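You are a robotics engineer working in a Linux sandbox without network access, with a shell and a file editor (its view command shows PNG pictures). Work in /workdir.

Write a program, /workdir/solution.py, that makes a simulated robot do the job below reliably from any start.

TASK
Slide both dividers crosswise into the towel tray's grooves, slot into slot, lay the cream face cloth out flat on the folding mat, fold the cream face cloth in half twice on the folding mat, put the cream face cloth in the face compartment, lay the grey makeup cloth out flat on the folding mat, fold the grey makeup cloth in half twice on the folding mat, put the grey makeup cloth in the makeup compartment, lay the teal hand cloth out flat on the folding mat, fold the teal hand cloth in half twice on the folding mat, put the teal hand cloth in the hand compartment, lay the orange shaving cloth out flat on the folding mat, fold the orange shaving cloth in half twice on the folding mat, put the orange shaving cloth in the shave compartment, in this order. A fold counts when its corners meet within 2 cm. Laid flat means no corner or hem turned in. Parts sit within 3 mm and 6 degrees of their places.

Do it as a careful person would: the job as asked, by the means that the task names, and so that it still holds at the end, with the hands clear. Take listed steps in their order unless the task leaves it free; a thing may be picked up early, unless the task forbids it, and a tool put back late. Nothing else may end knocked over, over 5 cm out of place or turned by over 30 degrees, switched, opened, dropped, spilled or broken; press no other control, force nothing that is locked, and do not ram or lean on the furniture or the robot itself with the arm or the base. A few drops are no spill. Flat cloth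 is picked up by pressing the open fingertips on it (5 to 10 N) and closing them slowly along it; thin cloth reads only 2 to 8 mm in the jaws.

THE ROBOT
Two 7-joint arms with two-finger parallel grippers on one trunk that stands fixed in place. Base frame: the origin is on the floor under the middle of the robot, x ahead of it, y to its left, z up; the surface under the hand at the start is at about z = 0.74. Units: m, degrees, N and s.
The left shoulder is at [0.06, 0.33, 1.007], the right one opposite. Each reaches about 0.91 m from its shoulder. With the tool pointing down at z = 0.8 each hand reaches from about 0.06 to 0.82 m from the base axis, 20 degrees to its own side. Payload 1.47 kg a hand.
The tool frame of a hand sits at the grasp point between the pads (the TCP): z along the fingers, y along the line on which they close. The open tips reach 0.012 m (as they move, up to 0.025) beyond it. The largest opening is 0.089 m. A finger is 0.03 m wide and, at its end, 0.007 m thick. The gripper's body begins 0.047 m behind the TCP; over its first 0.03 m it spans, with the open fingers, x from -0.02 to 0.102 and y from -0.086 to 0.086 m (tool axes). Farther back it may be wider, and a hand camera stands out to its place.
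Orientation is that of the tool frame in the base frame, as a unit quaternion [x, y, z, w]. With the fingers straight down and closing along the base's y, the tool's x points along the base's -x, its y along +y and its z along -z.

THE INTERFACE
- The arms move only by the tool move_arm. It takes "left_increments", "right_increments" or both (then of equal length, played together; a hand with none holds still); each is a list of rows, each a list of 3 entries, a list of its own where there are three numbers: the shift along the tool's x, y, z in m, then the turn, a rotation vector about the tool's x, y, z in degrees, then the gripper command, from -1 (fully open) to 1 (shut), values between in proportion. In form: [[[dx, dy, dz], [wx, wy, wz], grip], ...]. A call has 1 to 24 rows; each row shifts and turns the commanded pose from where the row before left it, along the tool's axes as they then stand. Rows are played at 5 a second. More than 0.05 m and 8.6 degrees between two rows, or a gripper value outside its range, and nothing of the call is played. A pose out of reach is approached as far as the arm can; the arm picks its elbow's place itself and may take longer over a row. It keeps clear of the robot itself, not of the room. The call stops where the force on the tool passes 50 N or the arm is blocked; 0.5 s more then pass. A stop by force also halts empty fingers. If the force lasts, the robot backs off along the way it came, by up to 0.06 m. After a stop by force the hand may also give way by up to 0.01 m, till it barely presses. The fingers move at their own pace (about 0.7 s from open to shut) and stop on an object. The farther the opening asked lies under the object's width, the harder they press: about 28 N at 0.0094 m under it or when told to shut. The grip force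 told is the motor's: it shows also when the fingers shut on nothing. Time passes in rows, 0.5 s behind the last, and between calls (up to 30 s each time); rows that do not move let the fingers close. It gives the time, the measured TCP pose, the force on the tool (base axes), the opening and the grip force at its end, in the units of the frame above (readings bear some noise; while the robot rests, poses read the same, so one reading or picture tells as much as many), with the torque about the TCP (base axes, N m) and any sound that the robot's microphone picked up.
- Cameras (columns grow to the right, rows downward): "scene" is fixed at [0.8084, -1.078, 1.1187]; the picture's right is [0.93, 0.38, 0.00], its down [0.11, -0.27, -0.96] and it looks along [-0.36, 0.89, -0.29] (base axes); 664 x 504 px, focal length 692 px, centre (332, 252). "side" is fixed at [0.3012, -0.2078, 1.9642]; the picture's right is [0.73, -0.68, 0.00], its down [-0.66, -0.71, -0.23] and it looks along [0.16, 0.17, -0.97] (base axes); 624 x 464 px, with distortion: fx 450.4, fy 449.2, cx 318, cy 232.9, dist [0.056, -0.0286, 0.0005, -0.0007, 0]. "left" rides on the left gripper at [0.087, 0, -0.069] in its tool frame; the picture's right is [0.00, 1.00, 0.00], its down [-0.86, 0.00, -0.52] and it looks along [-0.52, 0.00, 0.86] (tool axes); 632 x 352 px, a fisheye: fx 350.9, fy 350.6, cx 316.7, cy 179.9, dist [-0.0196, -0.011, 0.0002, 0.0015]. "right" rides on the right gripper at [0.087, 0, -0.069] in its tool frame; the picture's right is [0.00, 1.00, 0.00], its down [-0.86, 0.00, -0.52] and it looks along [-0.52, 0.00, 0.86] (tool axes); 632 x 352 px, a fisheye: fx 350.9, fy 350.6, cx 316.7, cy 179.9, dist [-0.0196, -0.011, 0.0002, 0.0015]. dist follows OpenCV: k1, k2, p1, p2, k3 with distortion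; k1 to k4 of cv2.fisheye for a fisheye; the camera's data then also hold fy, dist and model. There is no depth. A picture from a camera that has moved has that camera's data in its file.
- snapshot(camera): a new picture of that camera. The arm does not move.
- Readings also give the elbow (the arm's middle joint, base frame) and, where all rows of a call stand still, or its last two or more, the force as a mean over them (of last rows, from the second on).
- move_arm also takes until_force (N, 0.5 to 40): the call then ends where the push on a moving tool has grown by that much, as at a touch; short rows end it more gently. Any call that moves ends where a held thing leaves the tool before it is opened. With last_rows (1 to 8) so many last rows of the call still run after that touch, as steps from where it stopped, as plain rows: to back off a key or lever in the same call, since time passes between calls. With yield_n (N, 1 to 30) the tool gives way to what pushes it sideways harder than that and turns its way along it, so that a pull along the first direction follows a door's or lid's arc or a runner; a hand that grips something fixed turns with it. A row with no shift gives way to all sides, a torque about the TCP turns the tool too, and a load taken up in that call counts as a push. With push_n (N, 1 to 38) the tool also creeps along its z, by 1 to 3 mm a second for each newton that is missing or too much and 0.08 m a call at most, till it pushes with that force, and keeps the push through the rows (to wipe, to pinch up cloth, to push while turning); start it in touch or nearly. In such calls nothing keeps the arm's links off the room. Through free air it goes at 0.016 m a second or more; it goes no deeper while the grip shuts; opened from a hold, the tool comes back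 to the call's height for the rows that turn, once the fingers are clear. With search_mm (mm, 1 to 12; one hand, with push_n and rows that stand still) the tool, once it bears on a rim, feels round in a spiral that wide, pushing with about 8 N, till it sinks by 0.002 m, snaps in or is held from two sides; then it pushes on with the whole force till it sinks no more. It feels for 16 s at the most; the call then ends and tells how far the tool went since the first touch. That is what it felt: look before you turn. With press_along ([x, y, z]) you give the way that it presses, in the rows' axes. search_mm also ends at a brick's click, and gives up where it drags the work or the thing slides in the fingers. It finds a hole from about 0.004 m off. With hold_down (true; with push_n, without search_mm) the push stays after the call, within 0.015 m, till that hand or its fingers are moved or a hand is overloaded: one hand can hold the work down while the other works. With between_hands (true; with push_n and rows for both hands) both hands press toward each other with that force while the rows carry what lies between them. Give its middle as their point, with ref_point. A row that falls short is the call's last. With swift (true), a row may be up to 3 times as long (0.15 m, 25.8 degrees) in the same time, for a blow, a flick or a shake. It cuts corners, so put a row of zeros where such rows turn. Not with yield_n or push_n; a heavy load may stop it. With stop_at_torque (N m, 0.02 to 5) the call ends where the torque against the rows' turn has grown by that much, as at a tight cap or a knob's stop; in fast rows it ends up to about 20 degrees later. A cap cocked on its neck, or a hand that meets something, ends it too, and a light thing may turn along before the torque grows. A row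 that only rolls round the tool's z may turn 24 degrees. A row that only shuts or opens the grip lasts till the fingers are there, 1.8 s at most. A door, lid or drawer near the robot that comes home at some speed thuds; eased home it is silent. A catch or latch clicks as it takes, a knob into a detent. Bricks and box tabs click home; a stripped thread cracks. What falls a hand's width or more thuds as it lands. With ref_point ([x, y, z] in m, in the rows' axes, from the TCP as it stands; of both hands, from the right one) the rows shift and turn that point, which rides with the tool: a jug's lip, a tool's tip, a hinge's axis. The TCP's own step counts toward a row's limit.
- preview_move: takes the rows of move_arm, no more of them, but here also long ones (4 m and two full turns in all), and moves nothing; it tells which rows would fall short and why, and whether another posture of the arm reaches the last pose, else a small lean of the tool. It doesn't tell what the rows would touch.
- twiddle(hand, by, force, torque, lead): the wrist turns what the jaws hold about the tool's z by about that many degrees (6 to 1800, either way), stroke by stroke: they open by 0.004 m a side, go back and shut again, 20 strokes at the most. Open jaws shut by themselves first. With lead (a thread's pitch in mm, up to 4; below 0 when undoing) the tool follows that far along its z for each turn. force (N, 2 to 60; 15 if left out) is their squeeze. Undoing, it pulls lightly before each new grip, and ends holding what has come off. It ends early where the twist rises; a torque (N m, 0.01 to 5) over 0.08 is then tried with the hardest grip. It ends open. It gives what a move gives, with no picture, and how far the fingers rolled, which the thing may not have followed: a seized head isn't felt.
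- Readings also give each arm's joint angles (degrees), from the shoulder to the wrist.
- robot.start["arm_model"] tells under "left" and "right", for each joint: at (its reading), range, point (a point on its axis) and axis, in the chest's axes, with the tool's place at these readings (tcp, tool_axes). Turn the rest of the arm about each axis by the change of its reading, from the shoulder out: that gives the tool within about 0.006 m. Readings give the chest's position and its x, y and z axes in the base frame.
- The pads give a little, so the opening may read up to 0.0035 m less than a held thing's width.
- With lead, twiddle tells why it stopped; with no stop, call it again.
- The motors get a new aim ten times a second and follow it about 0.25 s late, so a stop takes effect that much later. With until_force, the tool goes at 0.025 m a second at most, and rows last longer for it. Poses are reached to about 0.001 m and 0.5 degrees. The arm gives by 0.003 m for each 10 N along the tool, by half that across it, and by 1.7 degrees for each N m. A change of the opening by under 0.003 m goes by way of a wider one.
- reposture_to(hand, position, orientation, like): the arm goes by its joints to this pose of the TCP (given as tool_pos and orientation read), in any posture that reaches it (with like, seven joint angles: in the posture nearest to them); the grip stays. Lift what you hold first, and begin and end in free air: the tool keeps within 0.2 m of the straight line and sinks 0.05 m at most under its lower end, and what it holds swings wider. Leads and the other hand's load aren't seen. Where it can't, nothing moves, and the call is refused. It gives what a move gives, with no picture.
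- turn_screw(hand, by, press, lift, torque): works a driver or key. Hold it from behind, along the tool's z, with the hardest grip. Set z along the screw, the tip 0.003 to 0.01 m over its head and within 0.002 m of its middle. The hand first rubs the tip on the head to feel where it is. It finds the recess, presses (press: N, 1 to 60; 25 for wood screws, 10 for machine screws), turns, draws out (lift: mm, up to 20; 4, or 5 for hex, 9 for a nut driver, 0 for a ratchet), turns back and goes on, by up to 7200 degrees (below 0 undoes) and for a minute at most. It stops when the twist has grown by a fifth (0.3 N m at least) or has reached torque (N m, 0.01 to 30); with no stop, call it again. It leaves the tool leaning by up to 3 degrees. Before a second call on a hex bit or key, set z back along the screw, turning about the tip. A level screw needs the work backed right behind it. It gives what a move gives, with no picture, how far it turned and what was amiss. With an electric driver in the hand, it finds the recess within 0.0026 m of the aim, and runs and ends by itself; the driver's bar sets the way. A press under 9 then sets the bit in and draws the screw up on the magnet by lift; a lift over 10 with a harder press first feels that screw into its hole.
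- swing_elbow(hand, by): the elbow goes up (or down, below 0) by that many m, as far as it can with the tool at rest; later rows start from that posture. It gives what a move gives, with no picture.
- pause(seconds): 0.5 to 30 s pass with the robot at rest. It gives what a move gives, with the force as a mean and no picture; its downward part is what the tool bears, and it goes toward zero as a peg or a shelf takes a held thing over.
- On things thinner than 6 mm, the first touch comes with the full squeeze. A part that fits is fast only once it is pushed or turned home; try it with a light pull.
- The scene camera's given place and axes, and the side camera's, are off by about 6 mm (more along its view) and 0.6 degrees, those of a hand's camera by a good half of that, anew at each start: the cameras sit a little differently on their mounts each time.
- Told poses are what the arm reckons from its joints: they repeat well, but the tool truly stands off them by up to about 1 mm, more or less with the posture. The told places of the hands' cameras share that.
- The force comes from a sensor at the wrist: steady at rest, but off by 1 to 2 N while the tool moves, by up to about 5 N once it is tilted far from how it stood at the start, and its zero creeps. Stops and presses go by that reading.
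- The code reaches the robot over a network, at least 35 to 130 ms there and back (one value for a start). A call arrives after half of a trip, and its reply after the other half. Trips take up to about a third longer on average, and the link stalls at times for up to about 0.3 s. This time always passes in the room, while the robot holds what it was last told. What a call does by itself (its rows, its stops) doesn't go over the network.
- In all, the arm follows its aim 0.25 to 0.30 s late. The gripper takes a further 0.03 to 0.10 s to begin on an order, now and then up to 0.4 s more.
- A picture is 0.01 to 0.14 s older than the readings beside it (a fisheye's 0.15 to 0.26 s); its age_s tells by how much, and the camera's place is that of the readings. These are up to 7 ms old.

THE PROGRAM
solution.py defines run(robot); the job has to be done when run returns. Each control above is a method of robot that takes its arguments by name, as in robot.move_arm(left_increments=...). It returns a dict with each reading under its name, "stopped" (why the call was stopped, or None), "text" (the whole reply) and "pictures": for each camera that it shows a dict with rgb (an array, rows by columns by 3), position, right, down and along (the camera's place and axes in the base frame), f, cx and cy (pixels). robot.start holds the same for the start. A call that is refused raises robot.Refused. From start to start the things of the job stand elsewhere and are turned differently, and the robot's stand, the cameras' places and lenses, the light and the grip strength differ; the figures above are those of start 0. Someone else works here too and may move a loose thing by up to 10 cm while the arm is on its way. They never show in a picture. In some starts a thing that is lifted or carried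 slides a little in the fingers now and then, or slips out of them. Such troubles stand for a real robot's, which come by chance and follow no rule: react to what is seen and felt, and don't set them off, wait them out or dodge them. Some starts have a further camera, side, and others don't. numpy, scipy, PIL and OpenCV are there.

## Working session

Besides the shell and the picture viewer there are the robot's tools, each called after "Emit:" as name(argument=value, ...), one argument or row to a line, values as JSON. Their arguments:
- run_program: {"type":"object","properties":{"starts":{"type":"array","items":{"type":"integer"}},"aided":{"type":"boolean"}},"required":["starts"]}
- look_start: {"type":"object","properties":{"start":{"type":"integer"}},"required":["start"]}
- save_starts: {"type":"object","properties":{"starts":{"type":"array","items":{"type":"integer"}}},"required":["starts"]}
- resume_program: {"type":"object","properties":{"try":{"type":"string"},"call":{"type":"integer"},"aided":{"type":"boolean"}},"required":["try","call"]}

Start 0 reads:
time: 0.0
left_tool_pos: [0.4178, 0.1995, 1.0519]
left_orientation: [0.0, 1.0, 0.0, 0.0]
left_force: [0.0, 0.0, 0.0]
left_ft_torque: [0.0, 0.0, 0.0]
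left_grip_width: 0.0887
left_finger_force: 0.1
left_joint angles: [38.3, -20.0, -15.4, 122.2, -5.3, 77.2, -155.0]
left_elbow: [0.028, 0.3731, 1.2998]
right_tool_pos: [0.4416, -0.6776, 1.0115]
right_orientation: [0.0, 1.0, 0.0, 0.0]
right_force: [0.0, 0.0, 0.0]
right_ft_torque: [0.0, 0.0, 0.0]
right_grip_width: 0.0887
right_finger_force: 0.2
right_joint angles: [-39.1, 7.6, -3.5, 100.5, 0.5, 72.0, 137.4]
right_elbow: [0.128, -0.39, 1.2911]
chest position: [-0.0, -0.0, 1.0069]
chest axes: [[1.0, -0.0002, 0.0], [0.0002, 1.0, 0.0], [0.0, 0.0, 1.0]]
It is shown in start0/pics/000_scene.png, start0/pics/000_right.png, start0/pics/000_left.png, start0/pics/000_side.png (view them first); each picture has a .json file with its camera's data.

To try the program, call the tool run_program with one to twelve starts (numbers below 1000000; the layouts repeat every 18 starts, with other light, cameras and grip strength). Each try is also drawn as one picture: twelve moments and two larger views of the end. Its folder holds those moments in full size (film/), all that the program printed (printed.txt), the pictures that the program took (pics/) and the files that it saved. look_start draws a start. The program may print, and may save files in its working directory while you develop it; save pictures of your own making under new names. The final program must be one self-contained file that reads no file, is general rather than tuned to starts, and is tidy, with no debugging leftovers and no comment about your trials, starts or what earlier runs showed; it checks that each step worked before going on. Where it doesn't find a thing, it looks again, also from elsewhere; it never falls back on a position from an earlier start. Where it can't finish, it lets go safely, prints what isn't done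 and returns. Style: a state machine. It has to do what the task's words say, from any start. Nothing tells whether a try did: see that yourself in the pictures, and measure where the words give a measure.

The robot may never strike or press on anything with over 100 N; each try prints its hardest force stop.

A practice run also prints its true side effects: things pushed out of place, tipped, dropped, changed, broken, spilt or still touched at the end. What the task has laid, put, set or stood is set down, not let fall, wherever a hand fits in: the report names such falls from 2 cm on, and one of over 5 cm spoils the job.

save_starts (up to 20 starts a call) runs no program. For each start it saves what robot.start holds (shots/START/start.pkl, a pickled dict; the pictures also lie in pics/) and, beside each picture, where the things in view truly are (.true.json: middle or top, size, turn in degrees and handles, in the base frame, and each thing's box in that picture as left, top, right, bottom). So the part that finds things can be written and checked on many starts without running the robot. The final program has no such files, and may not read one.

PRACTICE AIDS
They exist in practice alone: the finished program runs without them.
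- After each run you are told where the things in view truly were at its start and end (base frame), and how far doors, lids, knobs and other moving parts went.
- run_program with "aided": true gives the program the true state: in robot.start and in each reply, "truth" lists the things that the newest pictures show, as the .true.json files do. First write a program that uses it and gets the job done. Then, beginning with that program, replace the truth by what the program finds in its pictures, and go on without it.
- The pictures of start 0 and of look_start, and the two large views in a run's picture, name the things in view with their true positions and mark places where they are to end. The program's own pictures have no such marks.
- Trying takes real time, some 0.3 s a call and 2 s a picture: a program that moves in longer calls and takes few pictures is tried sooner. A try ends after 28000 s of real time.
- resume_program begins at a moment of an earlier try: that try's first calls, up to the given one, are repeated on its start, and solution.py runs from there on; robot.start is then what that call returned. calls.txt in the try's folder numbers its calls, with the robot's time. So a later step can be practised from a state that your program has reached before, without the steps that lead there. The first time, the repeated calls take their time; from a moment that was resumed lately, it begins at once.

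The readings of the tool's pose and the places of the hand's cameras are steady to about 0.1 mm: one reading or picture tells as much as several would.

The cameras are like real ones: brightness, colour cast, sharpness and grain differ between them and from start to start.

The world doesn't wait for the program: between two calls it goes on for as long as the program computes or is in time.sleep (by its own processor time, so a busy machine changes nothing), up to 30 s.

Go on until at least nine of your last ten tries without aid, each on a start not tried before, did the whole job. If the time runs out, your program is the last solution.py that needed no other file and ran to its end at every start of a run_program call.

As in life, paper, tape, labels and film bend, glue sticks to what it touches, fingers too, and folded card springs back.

```bash
cd /workdir; ls -laR . | head -50; cat start0/pics/*.json; nproc; free -g; python3 -c "import cv2, numpy, scipy; print(cv2.__version__, numpy.__version__, scipy.__version__)"; pip list 2>/dev/null | head -80
```

```text
.:
total 16
drwxr-xr-x  4 agent agent 4096 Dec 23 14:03 .
drwxr-xr-x 22 root  root  4096 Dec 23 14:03 ..
drwxr-xr-x  2 agent agent 4096 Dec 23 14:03 pics
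drwxr-xr-x  3 agent agent 4096 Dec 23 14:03 start0

./pics:
total 8
drwxr-xr-x 2 agent agent 4096 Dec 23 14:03 .
drwxr-xr-x 4 agent agent 4096 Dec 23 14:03 ..

./start0:
total 12
drwxr-xr-x 3 agent agent 4096 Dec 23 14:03 .
drwxr-xr-x 4 agent agent 4096 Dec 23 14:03 ..
drwxr-xr-x 2 agent agent 4096 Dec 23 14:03 pics

./start0/pics:
total 1396
drwxr-xr-x 2 agent agent   4096 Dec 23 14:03 .
drwxr-xr-x 3 agent agent   4096 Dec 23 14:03 ..
-rw-r--r-- 1 agent agent    272 Jan  1  1970 000_left.json
-rw-r--r-- 1 agent agent 258917 Jan  1  1970 000_left.png
-rw-r--r-- 1 agent agent    273 Jan  1  1970 000_right.json
-rw-r--r-- 1 agent agent 311660 Jan  1  1970 000_right.png
-rw-r--r-- 1 agent agent    195 Jan  1  1970 000_scene.json
-rw-r--r-- 1 agent agent 375426 Jan  1  1970 000_scene.png
-rw-r--r-- 1 agent agent    276 Jan  1  1970 000_side.json
-rw-r--r-- 1 agent agent 448021 Jan  1  1970 000_side.png
{"position": [0.3314, 0.1985, 1.1205], "right": [0.0017, 1.0, 0.0004], "down": [0.8558, -0.0016, 0.5173], "along": [0.5173, -0.0006, -0.8558], "f": 350.9, "cx": 316.7, "cy": 179.9, "fy": 350.6, "dist": [-0.0196, -0.011, 0.0002, 0.0015], "model": "fisheye", "age_s": 0.181}{"position": [0.3544, -0.6787, 1.0803], "right": [0.0018, 1.0, 0.0003], "down": [0.8557, -0.0016, 0.5175], "along": [0.5175, -0.0006, -0.8557], "f": 350.9, "cx": 316.7, "cy": 179.9, "fy": 350.6, "dist": [-0.0196, -0.011, 0.0002, 0.0015], "model": "fisheye", "age_s": 0.194}{"position": [0.8084, -1.078, 1.1187], "right": [0.9261, 0.3772, 0.0], "down": [0.11, -0.2701, -0.9565], "along": [-0.3608, 0.8859, -0.2917], "f": 692.4, "cx": 332.0, "cy": 252.0, "age_s": 0.083}{"position": [0.3012, -0.2078, 1.9642], "right": [0.7313, -0.682, 0.0], "down": [-0.6635, -0.7115, -0.2312], "along": [0.1577, 0.1691, -0.9729], "f":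 450.4, "cx": 318.0, "cy": 232.9, "fy": 449.2, "dist": [0.056, -0.0286, 0.0005, -0.0007, 0], "model": "radial", "age_s": 0.084}2
               total        used        free      shared  buff/cache   available
Mem:               3           0           3           0           0           3
Swap:              0           0           0
4.12.0 2.3.5 1.16.1
```

View /workdir/start0/pics/000_scene.png

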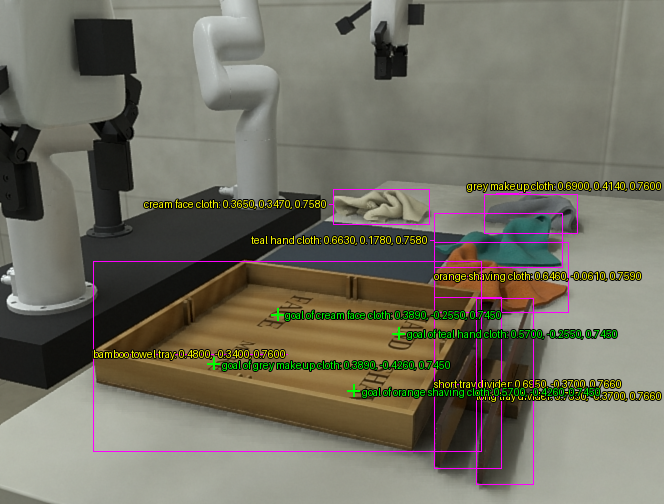

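View /workdir/start0/pics/000_side.png

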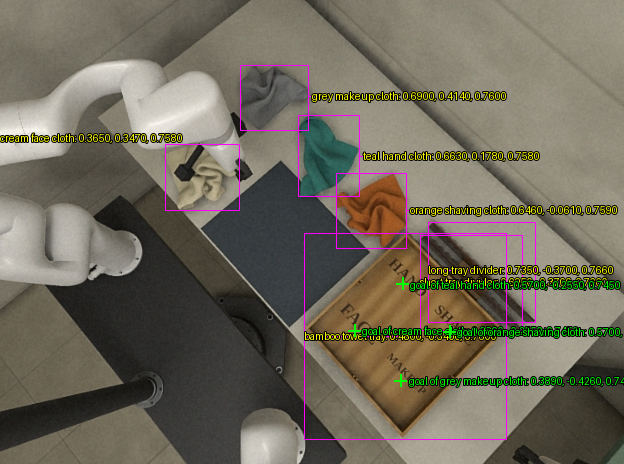

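View /workdir/start0/pics/000_left.png

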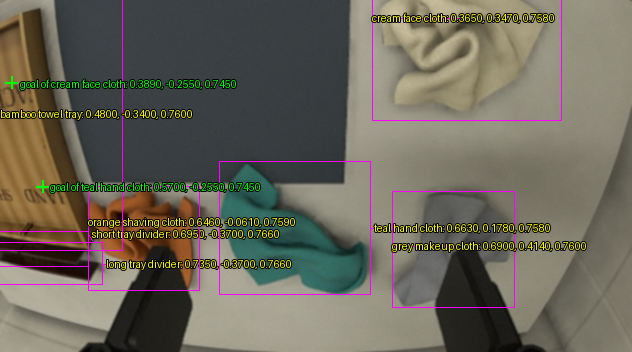

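View /workdir/start0/pics/000_right.png

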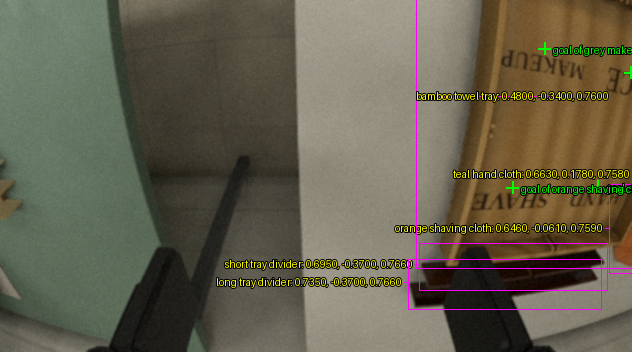

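Emit:
save_starts(
  starts=[0,1,2,3,4,5,6,7,8,9,10,11,12,13,14,15,16,17],
)

```text
shots/0: start.pkl, pics/000_scene.true.json, pics/000_right.true.json, pics/000_left.true.json, pics/000_side.true.json
shots/1: start.pkl, pics/000_scene.true.json, pics/000_right.true.json, pics/000_left.true.json, pics/000_side.true.json
shots/2: start.pkl, pics/000_scene.true.json, pics/000_right.true.json, pics/000_left.true.json, pics/000_side.true.json
shots/3: start.pkl, pics/000_scene.true.json, pics/000_right.true.json, pics/000_left.true.json, pics/000_side.true.json
shots/4: start.pkl, pics/000_scene.true.json, pics/000_right.true.json, pics/000_left.true.json, pics/000_side.true.json
shots/5: start.pkl, pics/000_scene.true.json, pics/000_right.true.json, pics/000_left.true.json, pics/000_side.true.json
shots/6: start.pkl, pics/000_scene.true.json, pics/000_right.true.json, pics/000_left.true.json, pics/000_side.true.json
shots/7: start.pkl, pics/000_scene.true.json, pics/000_right.true.json, pics/000_left.true.json, pics/000_side.true.json
shots/8: start.pkl, pics/000_scene.true.json, pics/000_right.true.json, pics/000_left.true.json, pics/000_side.true.json
shots/9: start.pkl, pics/000_scene.true.json, pics/000_right.true.json, pics/000_left.true.json, pics/000_side.true.json
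shots/10: start.pkl, pics/000_scene.true.json, pics/000_right.true.json, pics/000_left.true.json, pics/000_side.true.json
shots/11: start.pkl, pics/000_scene.true.json, pics/000_right.true.json, pics/000_left.true.json, pics/000_side.true.json
shots/12: start.pkl, pics/000_scene.true.json, pics/000_right.true.json, pics/000_left.true.json, pics/000_side.true.json
shots/13: start.pkl, pics/000_scene.true.json, pics/000_right.true.json, pics/000_left.true.json, pics/000_side.true.json
shots/14: start.pkl, pics/000_scene.true.json, pics/000_right.true.json, pics/000_left.true.json, pics/000_side.true.json
shots/15: start.pkl, pics/000_scene.true.json, pics/000_right.true.json, pics/000_left.true.json, pics/000_side.true.json
shots/16: start.pkl, pics/000_scene.true.json, pics/000_right.true.json, pics/000_left.true.json, pics/000_side.true.json
shots/17: start.pkl, pics/000_scene.true.json, pics/000_right.true.json, pics/000_left.true.json, pics/000_side.true.json
```

```bash
cd /workdir; mkdir -p v; cat > mont.py <<'E'
import sys,cv2,numpy as np
def mont(files,out,cols=3,scale=1.0,labels=None):
    ims=[]
    for i,f in enumerate(files):
        im=cv2.imread(f) if isinstance(f,str) else f.copy()
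        im=cv2.resize(im,None,fx=scale,fy=scale,interpolation=cv2.INTER_AREA if scale<1 else cv2.INTER_CUBIC)
        t=labels[i] if labels else (f[-28:] if isinstance(f,str) else str(i))
        cv2.putText(im,t,(3,14),0,0.45,(0,255,255),1)
        ims.append(im)
    h=max(i.shape[0] for i in ims);w=max(i.shape[1] for i in ims)
    rows=(len(ims)+cols-1)//cols
    M=np.zeros((rows*h,cols*w,3),np.uint8)
    for i,im in enumerate(ims):
        M[i//cols*h:i//cols*h+im.shape[0],i%cols*w:i%cols*w+im.shape[1]]=im
    cv2.imwrite(out,M)
if __name__=='__main__':
    mont(sys.argv[4:],sys.argv[1],int(sys.argv[2]),float(sys.argv[3]))
E
python3 mont.py v/a.png 3 1 shots/{0,1,2,3,4,5,6,7,8}/pics/000_side.png;python3 mont.py v/b.png 3 1 shots/{9,10,11,12,13,14,15,16,17}/pics/000_side.png
```

```text
(no output)
```

View /workdir/v/a.png

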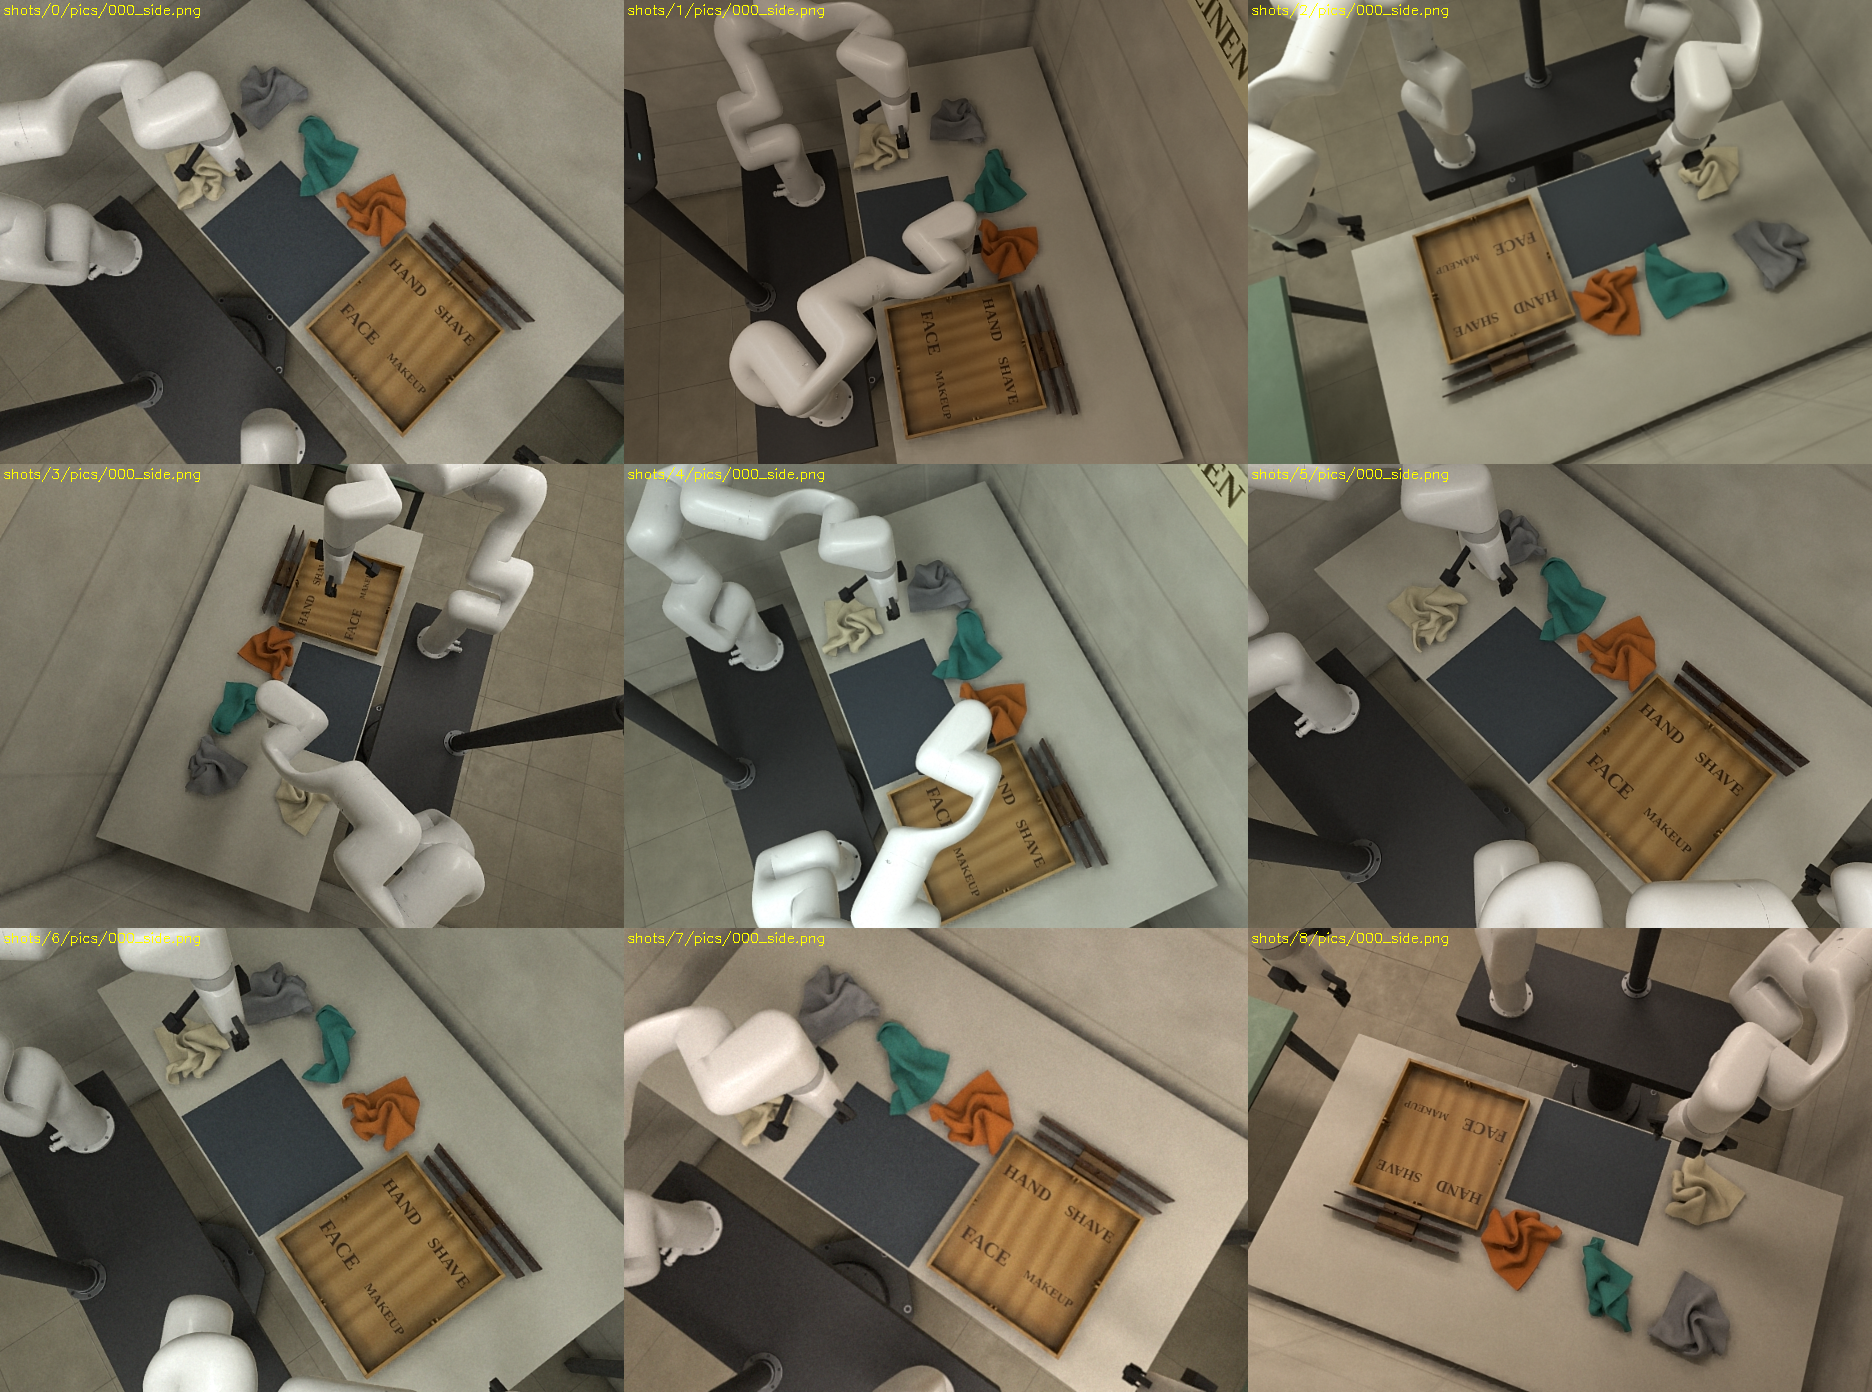

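View /workdir/v/b.png

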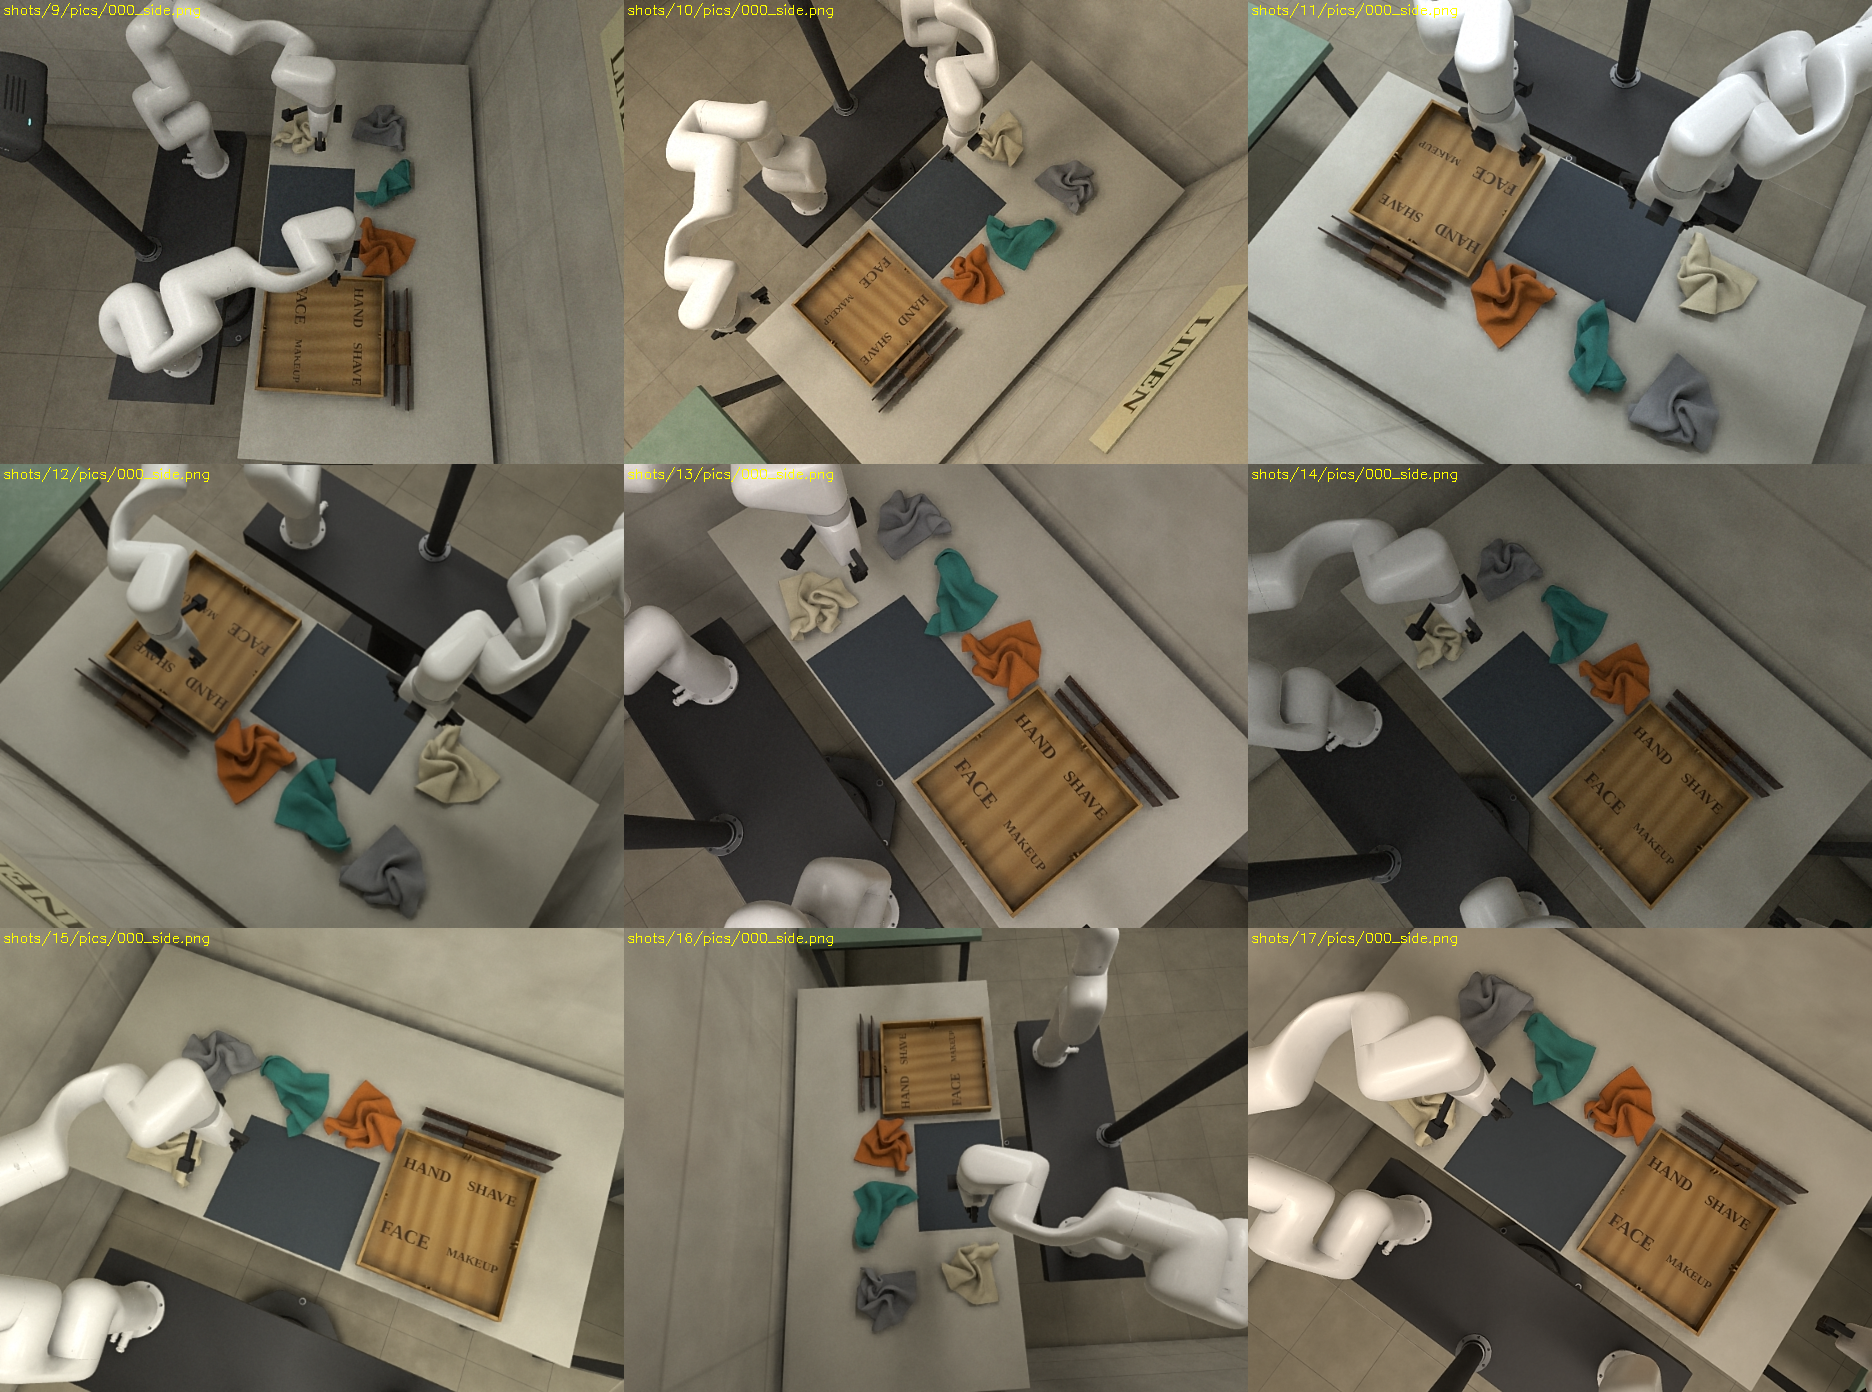

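View /workdir/v/a.png

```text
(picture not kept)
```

```bash
cd /workdir; python3 - <<'E'
import json,glob,pickle
for s in (15,16,17):
    T={}
    for f in glob.glob(f'shots/{s}/pics/*.true.json'):
        for t in json.load(open(f))['things']: T[t['name']]=t
    print(s,{n:t.get('centre',t.get('top')) for n,t in T.items()})
for s in range(18):
    st=pickle.load(open(f'shots/{s}/start.pkl','rb'))
    p=st['pictures']['left']; q=st['pictures']['right']
    print(s,list(st['pictures']),st['chest position'],(p['position']-st['left_tool_pos']).round(4),p['along'],(q['position']-st['right_tool_pos']).round(4),q['along'],p['f'],p['cx'],p['cy'],st['left_joint angles'],st['right_joint angles'])
E
```

```text
15 {'short tray divider': [0.745, -0.32, 0.766], 'long tray divider': [0.785, -0.32, 0.766], 'cream face cloth': [0.45, 0.422, 0.761], 'folding mat': [0.465, 0.1, 0.743], 'face compartment': [0.439, -0.205, 0.745], 'grey makeup cloth': [0.732, 0.439, 0.758], 'makeup compartment': [0.439, -0.376, 0.745], 'teal hand cloth': [0.722, 0.213, 0.758], 'hand compartment': [0.62, -0.205, 0.745], 'orange shaving cloth': [0.696, -0.011, 0.759], 'shave compartment': [0.62, -0.376, 0.745]}
16 {'short tray divider': [0.695, -0.32, 0.766], 'long tray divider': [0.735, -0.32, 0.766], 'cream face cloth': [0.401, 0.401, 0.76], 'folding mat': [0.415, 0.1, 0.743], 'face compartment': [0.389, -0.205, 0.745], 'grey makeup cloth': [0.689, 0.469, 0.76], 'makeup compartment': [0.389, -0.376, 0.745], 'teal hand cloth': [0.698, 0.219, 0.758], 'hand compartment': [0.57, -0.205, 0.745], 'orange shaving cloth': [0.646, -0.011, 0.759], 'shave compartment': [0.57, -0.376, 0.745]}
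17 {'short tray divider': [0.645, -0.27, 0.766], 'long tray divider': [0.685, -0.27, 0.766], 'cream face cloth': [0.328, 0.457, 0.759], 'folding mat': [0.365, 0.15, 0.743], 'face compartment': [0.34, -0.155, 0.745], 'grey makeup cloth': [0.654, 0.494, 0.759], 'makeup compartment': [0.34, -0.325, 0.745], 'teal hand cloth': [0.624, 0.282, 0.758], 'hand compartment': [0.521, -0.155, 0.745], 'orange shaving cloth': [0.596, 0.047, 0.76], 'shave compartment': [0.521, -0.325, 0.745], 'bamboo towel tray': [0.43, -0.24, 0.76]}
0 ['scene', 'right', 'left', 'side'] [-0.0, -0.0, 1.0069] [-0.0864 -0.001   0.0686] [ 5.173e-01 -6.000e-04 -8.558e-01] [-0.0872 -0.0011  0.0688] [ 5.175e-01 -6.000e-04 -8.557e-01] 350.9 316.7 179.9 [38.3, -20.0, -15.4, 122.2, -5.3, 77.2, -155.0] [-39.1, 7.6, -3.5, 100.5, 0.5, 72.0, 137.4]
1 ['scene', 'right', 'left', 'side'] [0.0001, 0.0, 1.007] [-0.0876  0.0001  0.0686] [ 0.5173 -0.0011 -0.8558] [-0.0879  0.0006  0.0687] [ 5.169e-01 -3.000e-04 -8.560e-01] 350.9 316.7 179.9 [80.1, -49.2, -43.9, 125.5, -31.7, 93.6, -134.4] [29.8, -3.9, 0.4, 117.8, 0.0, 66.1, -149.7]
2 ['scene', 'right', 'left', 'side'] [0.0, -0.0001, 1.007] [-0.0863  0.0014  0.0685] [ 5.167e-01  7.000e-04 -8.562e-01] [-0.0855  0.0008  0.0686] [ 5.171e-01  2.000e-04 -8.559e-01] 350.9 316.7 179.9 [39.2, -13.9, -14.1, 124.9, -3.6, 68.7, -153.2] [-51.8, -15.4, 8.4, 121.4, 2.3, 73.8, 135.6]
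3 ['scene', 'right', 'left', 'side'] [-0.0, -0.0001, 1.0072] [-0.0866 -0.0012  0.0687] [ 0.5178 -0.001  -0.8554] [-0.0869 -0.0009  0.0691] [ 5.156e-01 -3.000e-04 -8.568e-01] 350.9 316.7 179.9 [51.1, -8.1, -22.2, 121.0, -3.3, 66.6, -149.6] [88.6, -46.2, -53.6, 117.2, -35.4, 93.8, -137.2]
4 ['scene', 'right', 'left', 'side'] [0.0, 0.0, 1.0072] [-0.0868  0.0015  0.0687] [ 0.5173 -0.001  -0.8558] [-0.0857  0.0012  0.0684] [ 0.5168 -0.0017 -0.8561] 350.9 316.7 179.9 [38.8, -17.3, -15.1, 125.2, -4.7, 71.6, -154.2] [86.3, -45.4, -52.9, 117.6, -34.6, 93.2, -138.7]
5 ['scene', 'right', 'left', 'side'] [-0.0002, 0.0, 1.0068] [-0.0882  0.0003  0.0686] [ 0.5184 -0.0022 -0.8551] [-0.0875  0.0013  0.0686] [ 0.5166 -0.0022 -0.8562] 350.9 316.7 179.9 [107.0, -31.4, -77.6, 116.8, -32.2, 73.4, -138.4] [-39.1, 7.5, -3.4, 99.6, 0.5, 73.0, 137.4]
6 ['scene', 'right', 'left', 'side'] [-0.0001, 0.0, 1.007] [-0.087   0.      0.0679] [ 5.158e-01  2.000e-04 -8.567e-01] [-0.0873  0.0004  0.0686] [ 5.165e-01 -1.000e-04 -8.564e-01] 350.9 316.7 179.9 [39.3, -15.2, -13.8, 114.5, -3.6, 80.3, -153.4] [-38.9, 7.7, -3.6, 101.4, 0.5, 70.9, 137.3]
7 ['scene', 'right', 'left', 'side'] [-0.0, -0.0002, 1.0069] [-0.0874 -0.0008  0.0685] [ 5.173e-01  2.000e-04 -8.559e-01] [-0.088  -0.0006  0.0686] [ 5.17e-01  7.00e-04 -8.56e-01] 350.9 316.7 179.9 [41.4, -12.0, -14.0, 112.5, -3.0, 79.1, -151.8] [-51.9, -15.3, 8.5, 121.8, 2.4, 73.4, 135.6]
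8 ['scene', 'right', 'left', 'side'] [0.0001, -0.0001, 1.0071] [-0.0878  0.0008  0.0684] [ 0.5176 -0.0014 -0.8556] [-0.0871  0.0013  0.0687] [ 0.5165 -0.0012 -0.8563] 350.9 316.7 179.9 [37.6, -22.3, -15.8, 124.1, -6.1, 77.4, -155.8] [-52.1, -15.5, 8.4, 117.6, 2.3, 77.7, 135.6]
9 ['scene', 'right', 'left', 'side'] [0.0001, -0.0001, 1.007] [-0.0856 -0.0004  0.0688] [ 0.5172  0.     -0.8558] [-0.0862 -0.0014  0.0685] [ 5.178e-01  5.000e-04 -8.555e-01] 350.9 316.7 179.9 [52.0, -23.4, -39.0, 123.2, -14.9, 75.9, -161.0] [6.0, 5.1, 23.3, 98.4, -2.0, 76.9, -150.3]
10 ['scene', 'right', 'left', 'side'] [-0.0001, 0.0001, 1.0069] [-0.0871  0.0011  0.0686] [ 5.186e-01 -8.000e-04 -8.550e-01] [-0.0856  0.0009  0.0688] [ 5.165e-01 -4.000e-04 -8.563e-01] 350.9 316.7 179.9 [39.9, -12.0, -1.1, 110.1, -0.3, 81.7, -141.1] [-49.8, -15.3, -2.4, 118.4, -0.6, 77.0, 128.1]
11 ['scene', 'right', 'left', 'side'] [-0.0, -0.0001, 1.007] [-0.0873  0.0007  0.0689] [ 0.5177  0.0011 -0.8556] [-0.0861  0.001   0.0683] [ 5.183e-01  8.000e-04 -8.552e-01] 350.9 316.7 179.9 [59.1, -36.9, -32.7, 123.0, -19.0, 89.3, -147.9] [37.7, -11.2, 1.4, 115.1, 0.3, 76.0, -141.0]
12 ['scene', 'right', 'left', 'side'] [0.0001, 0.0001, 1.007] [-0.0856 -0.0007  0.0685] [ 5.190e-01 -7.000e-04 -8.548e-01] [-0.0863 -0.0012  0.0686] [ 5.186e-01 -3.000e-04 -8.551e-01] 350.9 316.7 179.9 [37.1, -23.5, -16.0, 124.7, -6.4, 78.1, -156.3] [-61.3, 36.1, 85.0, 100.4, -36.8, 78.7, -149.1]
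13 ['scene', 'right', 'left', 'side'] [0.0, 0.0, 1.007] [-0.0855  0.      0.0687] [ 5.180e-01  4.000e-04 -8.554e-01] [-0.0857 -0.0007  0.0687] [ 5.185e-01 -2.000e-04 -8.551e-01] 350.9 316.7 179.9 [70.9, -24.6, -46.4, 120.1, -17.9, 78.0, -148.9] [-52.1, -15.4, 8.3, 114.2, 2.2, 81.0, 135.7]
14 ['scene', 'right', 'left', 'side'] [0.0001, 0.0001, 1.0069] [-0.0855 -0.0003  0.0687] [ 5.170e-01 -1.000e-04 -8.559e-01] [-0.0857 -0.0012  0.0688] [ 0.5161  0.001  -0.8565] 350.9 316.7 179.9 [37.2, -24.2, -16.8, 129.0, -7.1, 74.4, -156.4] [-15.1, 8.3, -29.4, 98.7, 4.2, 74.1, 134.6]
15 ['scene', 'right', 'left', 'side'] [0.0002, -0.0, 1.0069] [-0.0878  0.0002  0.0685] [ 5.197e-01  1.000e-04 -8.544e-01] [-0.0877  0.0008  0.0687] [ 0.5198 -0.0012 -0.8543] 350.9 316.7 179.9 [78.8, -29.0, -59.6, 126.1, -26.1, 71.5, -148.4] [-10.3, 8.4, -29.6, 99.2, 4.3, 73.5, 139.2]
16 ['scene', 'right', 'left', 'side'] [-0.0001, 0.0, 1.0071] [-0.0858  0.      0.0689] [ 0.5161  0.002  -0.8566] [-0.0858 -0.0008  0.0688] [ 0.517   0.0025 -0.856 ] 350.9 316.7 179.9 [38.3, -20.1, -15.3, 122.0, -5.4, 77.5, -155.0] [-9.0, 8.3, -30.5, 95.7, 4.3, 77.2, 139.7]
17 ['scene', 'right', 'left', 'side'] [-0.0001, -0.0001, 1.007] [-0.0879 -0.0001  0.0687] [ 0.519   0.0014 -0.8547] [-0.0895  0.0007  0.0677] [ 5.174e-01  1.000e-04 -8.557e-01] 350.9 316.7 179.9 [82.2, -49.3, -43.4, 122.3, -31.7, 96.6, -133.6] [-49.7, -16.0, 16.1, 118.4, 4.5, 77.0, 144.9]
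```

```bash
cd /workdir; mkdir -p src; cat > src/base0.py <<'E'
import time, pickle, os
import numpy as np, cv2
from scipy.spatial.transform import Rotation as Rot

DOWN = Rot.from_quat([0, 1, 0, 0])
def ori(yaw=0.0, pitch=0.0, roll=0.0):
    """yaw about base z; pitch about the tool's y (31 = camera straight down); roll about tool x"""
    return Rot.from_euler('z', yaw, degrees=True) * DOWN * Rot.from_euler('y', pitch, degrees=True) * Rot.from_euler('x', roll, degrees=True)
def gripcmd(w): return float(np.clip(1 - 2 * w / 0.089, -1, 1))

class Rig:
    def __init__(s, robot):
        s.r = robot; s.last = robot.start; s.log = []; s.n = 0
        s.grip = {h: (1.0 if robot.start[h+'_finger_force'] > 5 else gripcmd(robot.start[h + '_grip_width'])) for h in ('left', 'right')}
        s.t0 = time.time()
    def pos(s, h): return np.array(s.last[h + '_tool_pos'])
    def rot(s, h): return Rot.from_quat(s.last[h + '_orientation'])
    def call(s, name, **kw):
        t = time.time()
        r = getattr(s.r, name)(**kw)
        s.n += 1
        if 'left_tool_pos' in r: s.last = r
        s.log.append((name, kw, r))
        hs = [h for h in ('left', 'right') if h + '_increments' in kw]
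        print(f"#{s.n} {name} t={r.get('time')} wall={time.time()-t:.1f} stop={r.get('stopped')} pics={list(r.get('pictures') or [])}",
              *[f"{h} {r[h+'_tool_pos']} F{r[h+'_force']} w{r[h+'_grip_width']} g{r[h+'_finger_force']}" for h in hs])
        return r
    def snap(s, cam): return s.call('snapshot', camera=cam)['pictures'][cam]
    def truth(s, name):
        for _, _, r in s.log[::-1] + [(0, 0, s.r.start)]:
            T = r.get('truth') or []
            if isinstance(T, dict): T = T.get('things', [])
            for t in T:
                if name in t['name']: return t
    def play(s, paths, **kw):
        """paths: hand -> list of (pos, rot, grip)"""
        n = max(len(p) for p in paths.values())
        rows = {}
        for h, path in paths.items():
            p, R = s.pos(h), s.rot(h); rows[h] = []
            for q, Q, g in list(path) + [path[-1]] * (n - len(path)):
                rows[h].append([R.inv().apply(np.array(q) - p).tolist(), (R.inv() * Q).as_rotvec(degrees=True).tolist(), g])
                p, R = np.array(q), Q
            s.grip[h] = path[-1][2]
        for i in range(0, n, 24):
            r = s.call('move_arm', **{h + '_increments': v[i:i + 24] for h, v in rows.items()}, **kw)
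            if r['stopped']: break
        return r
    def go(s, step=0.045, n=1, **kw):
        tg = {h: kw.pop(h) for h in ('left', 'right') if h in kw}
        for h, t in tg.items():
            p = s.pos(h) if t[0] is None else np.array(t[0], float)
            R = t[1] if len(t) > 1 and t[1] is not None else s.rot(h)
            g = t[2] if len(t) > 2 else s.grip[h]
            tg[h] = (p, (s.rot(h).inv() * R).as_rotvec(degrees=True), g)
            n = max(n, int(np.ceil(np.linalg.norm(p - s.pos(h)) / step)), int(np.ceil(np.linalg.norm(tg[h][1]) / 8.0)))
        return s.play({h: [(s.pos(h) + (p - s.pos(h)) * k / n, s.rot(h) * Rot.from_rotvec(w * k / n, degrees=True), g) for k in range(1, n + 1)] for h, (p, w, g) in tg.items()}, **kw)
    def dump(s):
        pickle.dump([('start', {}, s.r.start)] + s.log, open('log.pkl', 'wb'))
        print('wall total', time.time() - s.t0)
def run(robot):
    g = Rig(robot)
    try: main(g)
    finally: g.dump()
E
cat > src/p1.py <<'E'
def main(g):
    print(os.getcwd(), os.cpu_count(), type(g.r.start.get('truth')))
    g.go(right=([0.5,-0.37,1.0], ori(0,31)), left=([0.33,0.33,1.0], ori(0,31)))
    print(g.last['text'])
    r=g.call('snapshot',camera='right'); print(r['text'], list(r))
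    g.snap('left')
    g.go(right=([0.66,-0.37,0.88], ori(0,0)), left=([0.36,0.35,0.88], ori(0,31)))
    g.snap('right'); g.snap('left')
    g.go(right=([0.68,-0.37,0.88], ori(0,31)), left=([0.62,0.3,0.95], ori(0,31)))
    g.snap('right'); g.snap('left')
    g.go(right=([0.64,-0.34,0.82], ori(0,0)), left=([0.62,0.05,0.95], ori(0,31)))
    g.snap('right'); g.snap('left')
E
cat src/base0.py src/p1.py > solution.py
```

```text
(no output)
```

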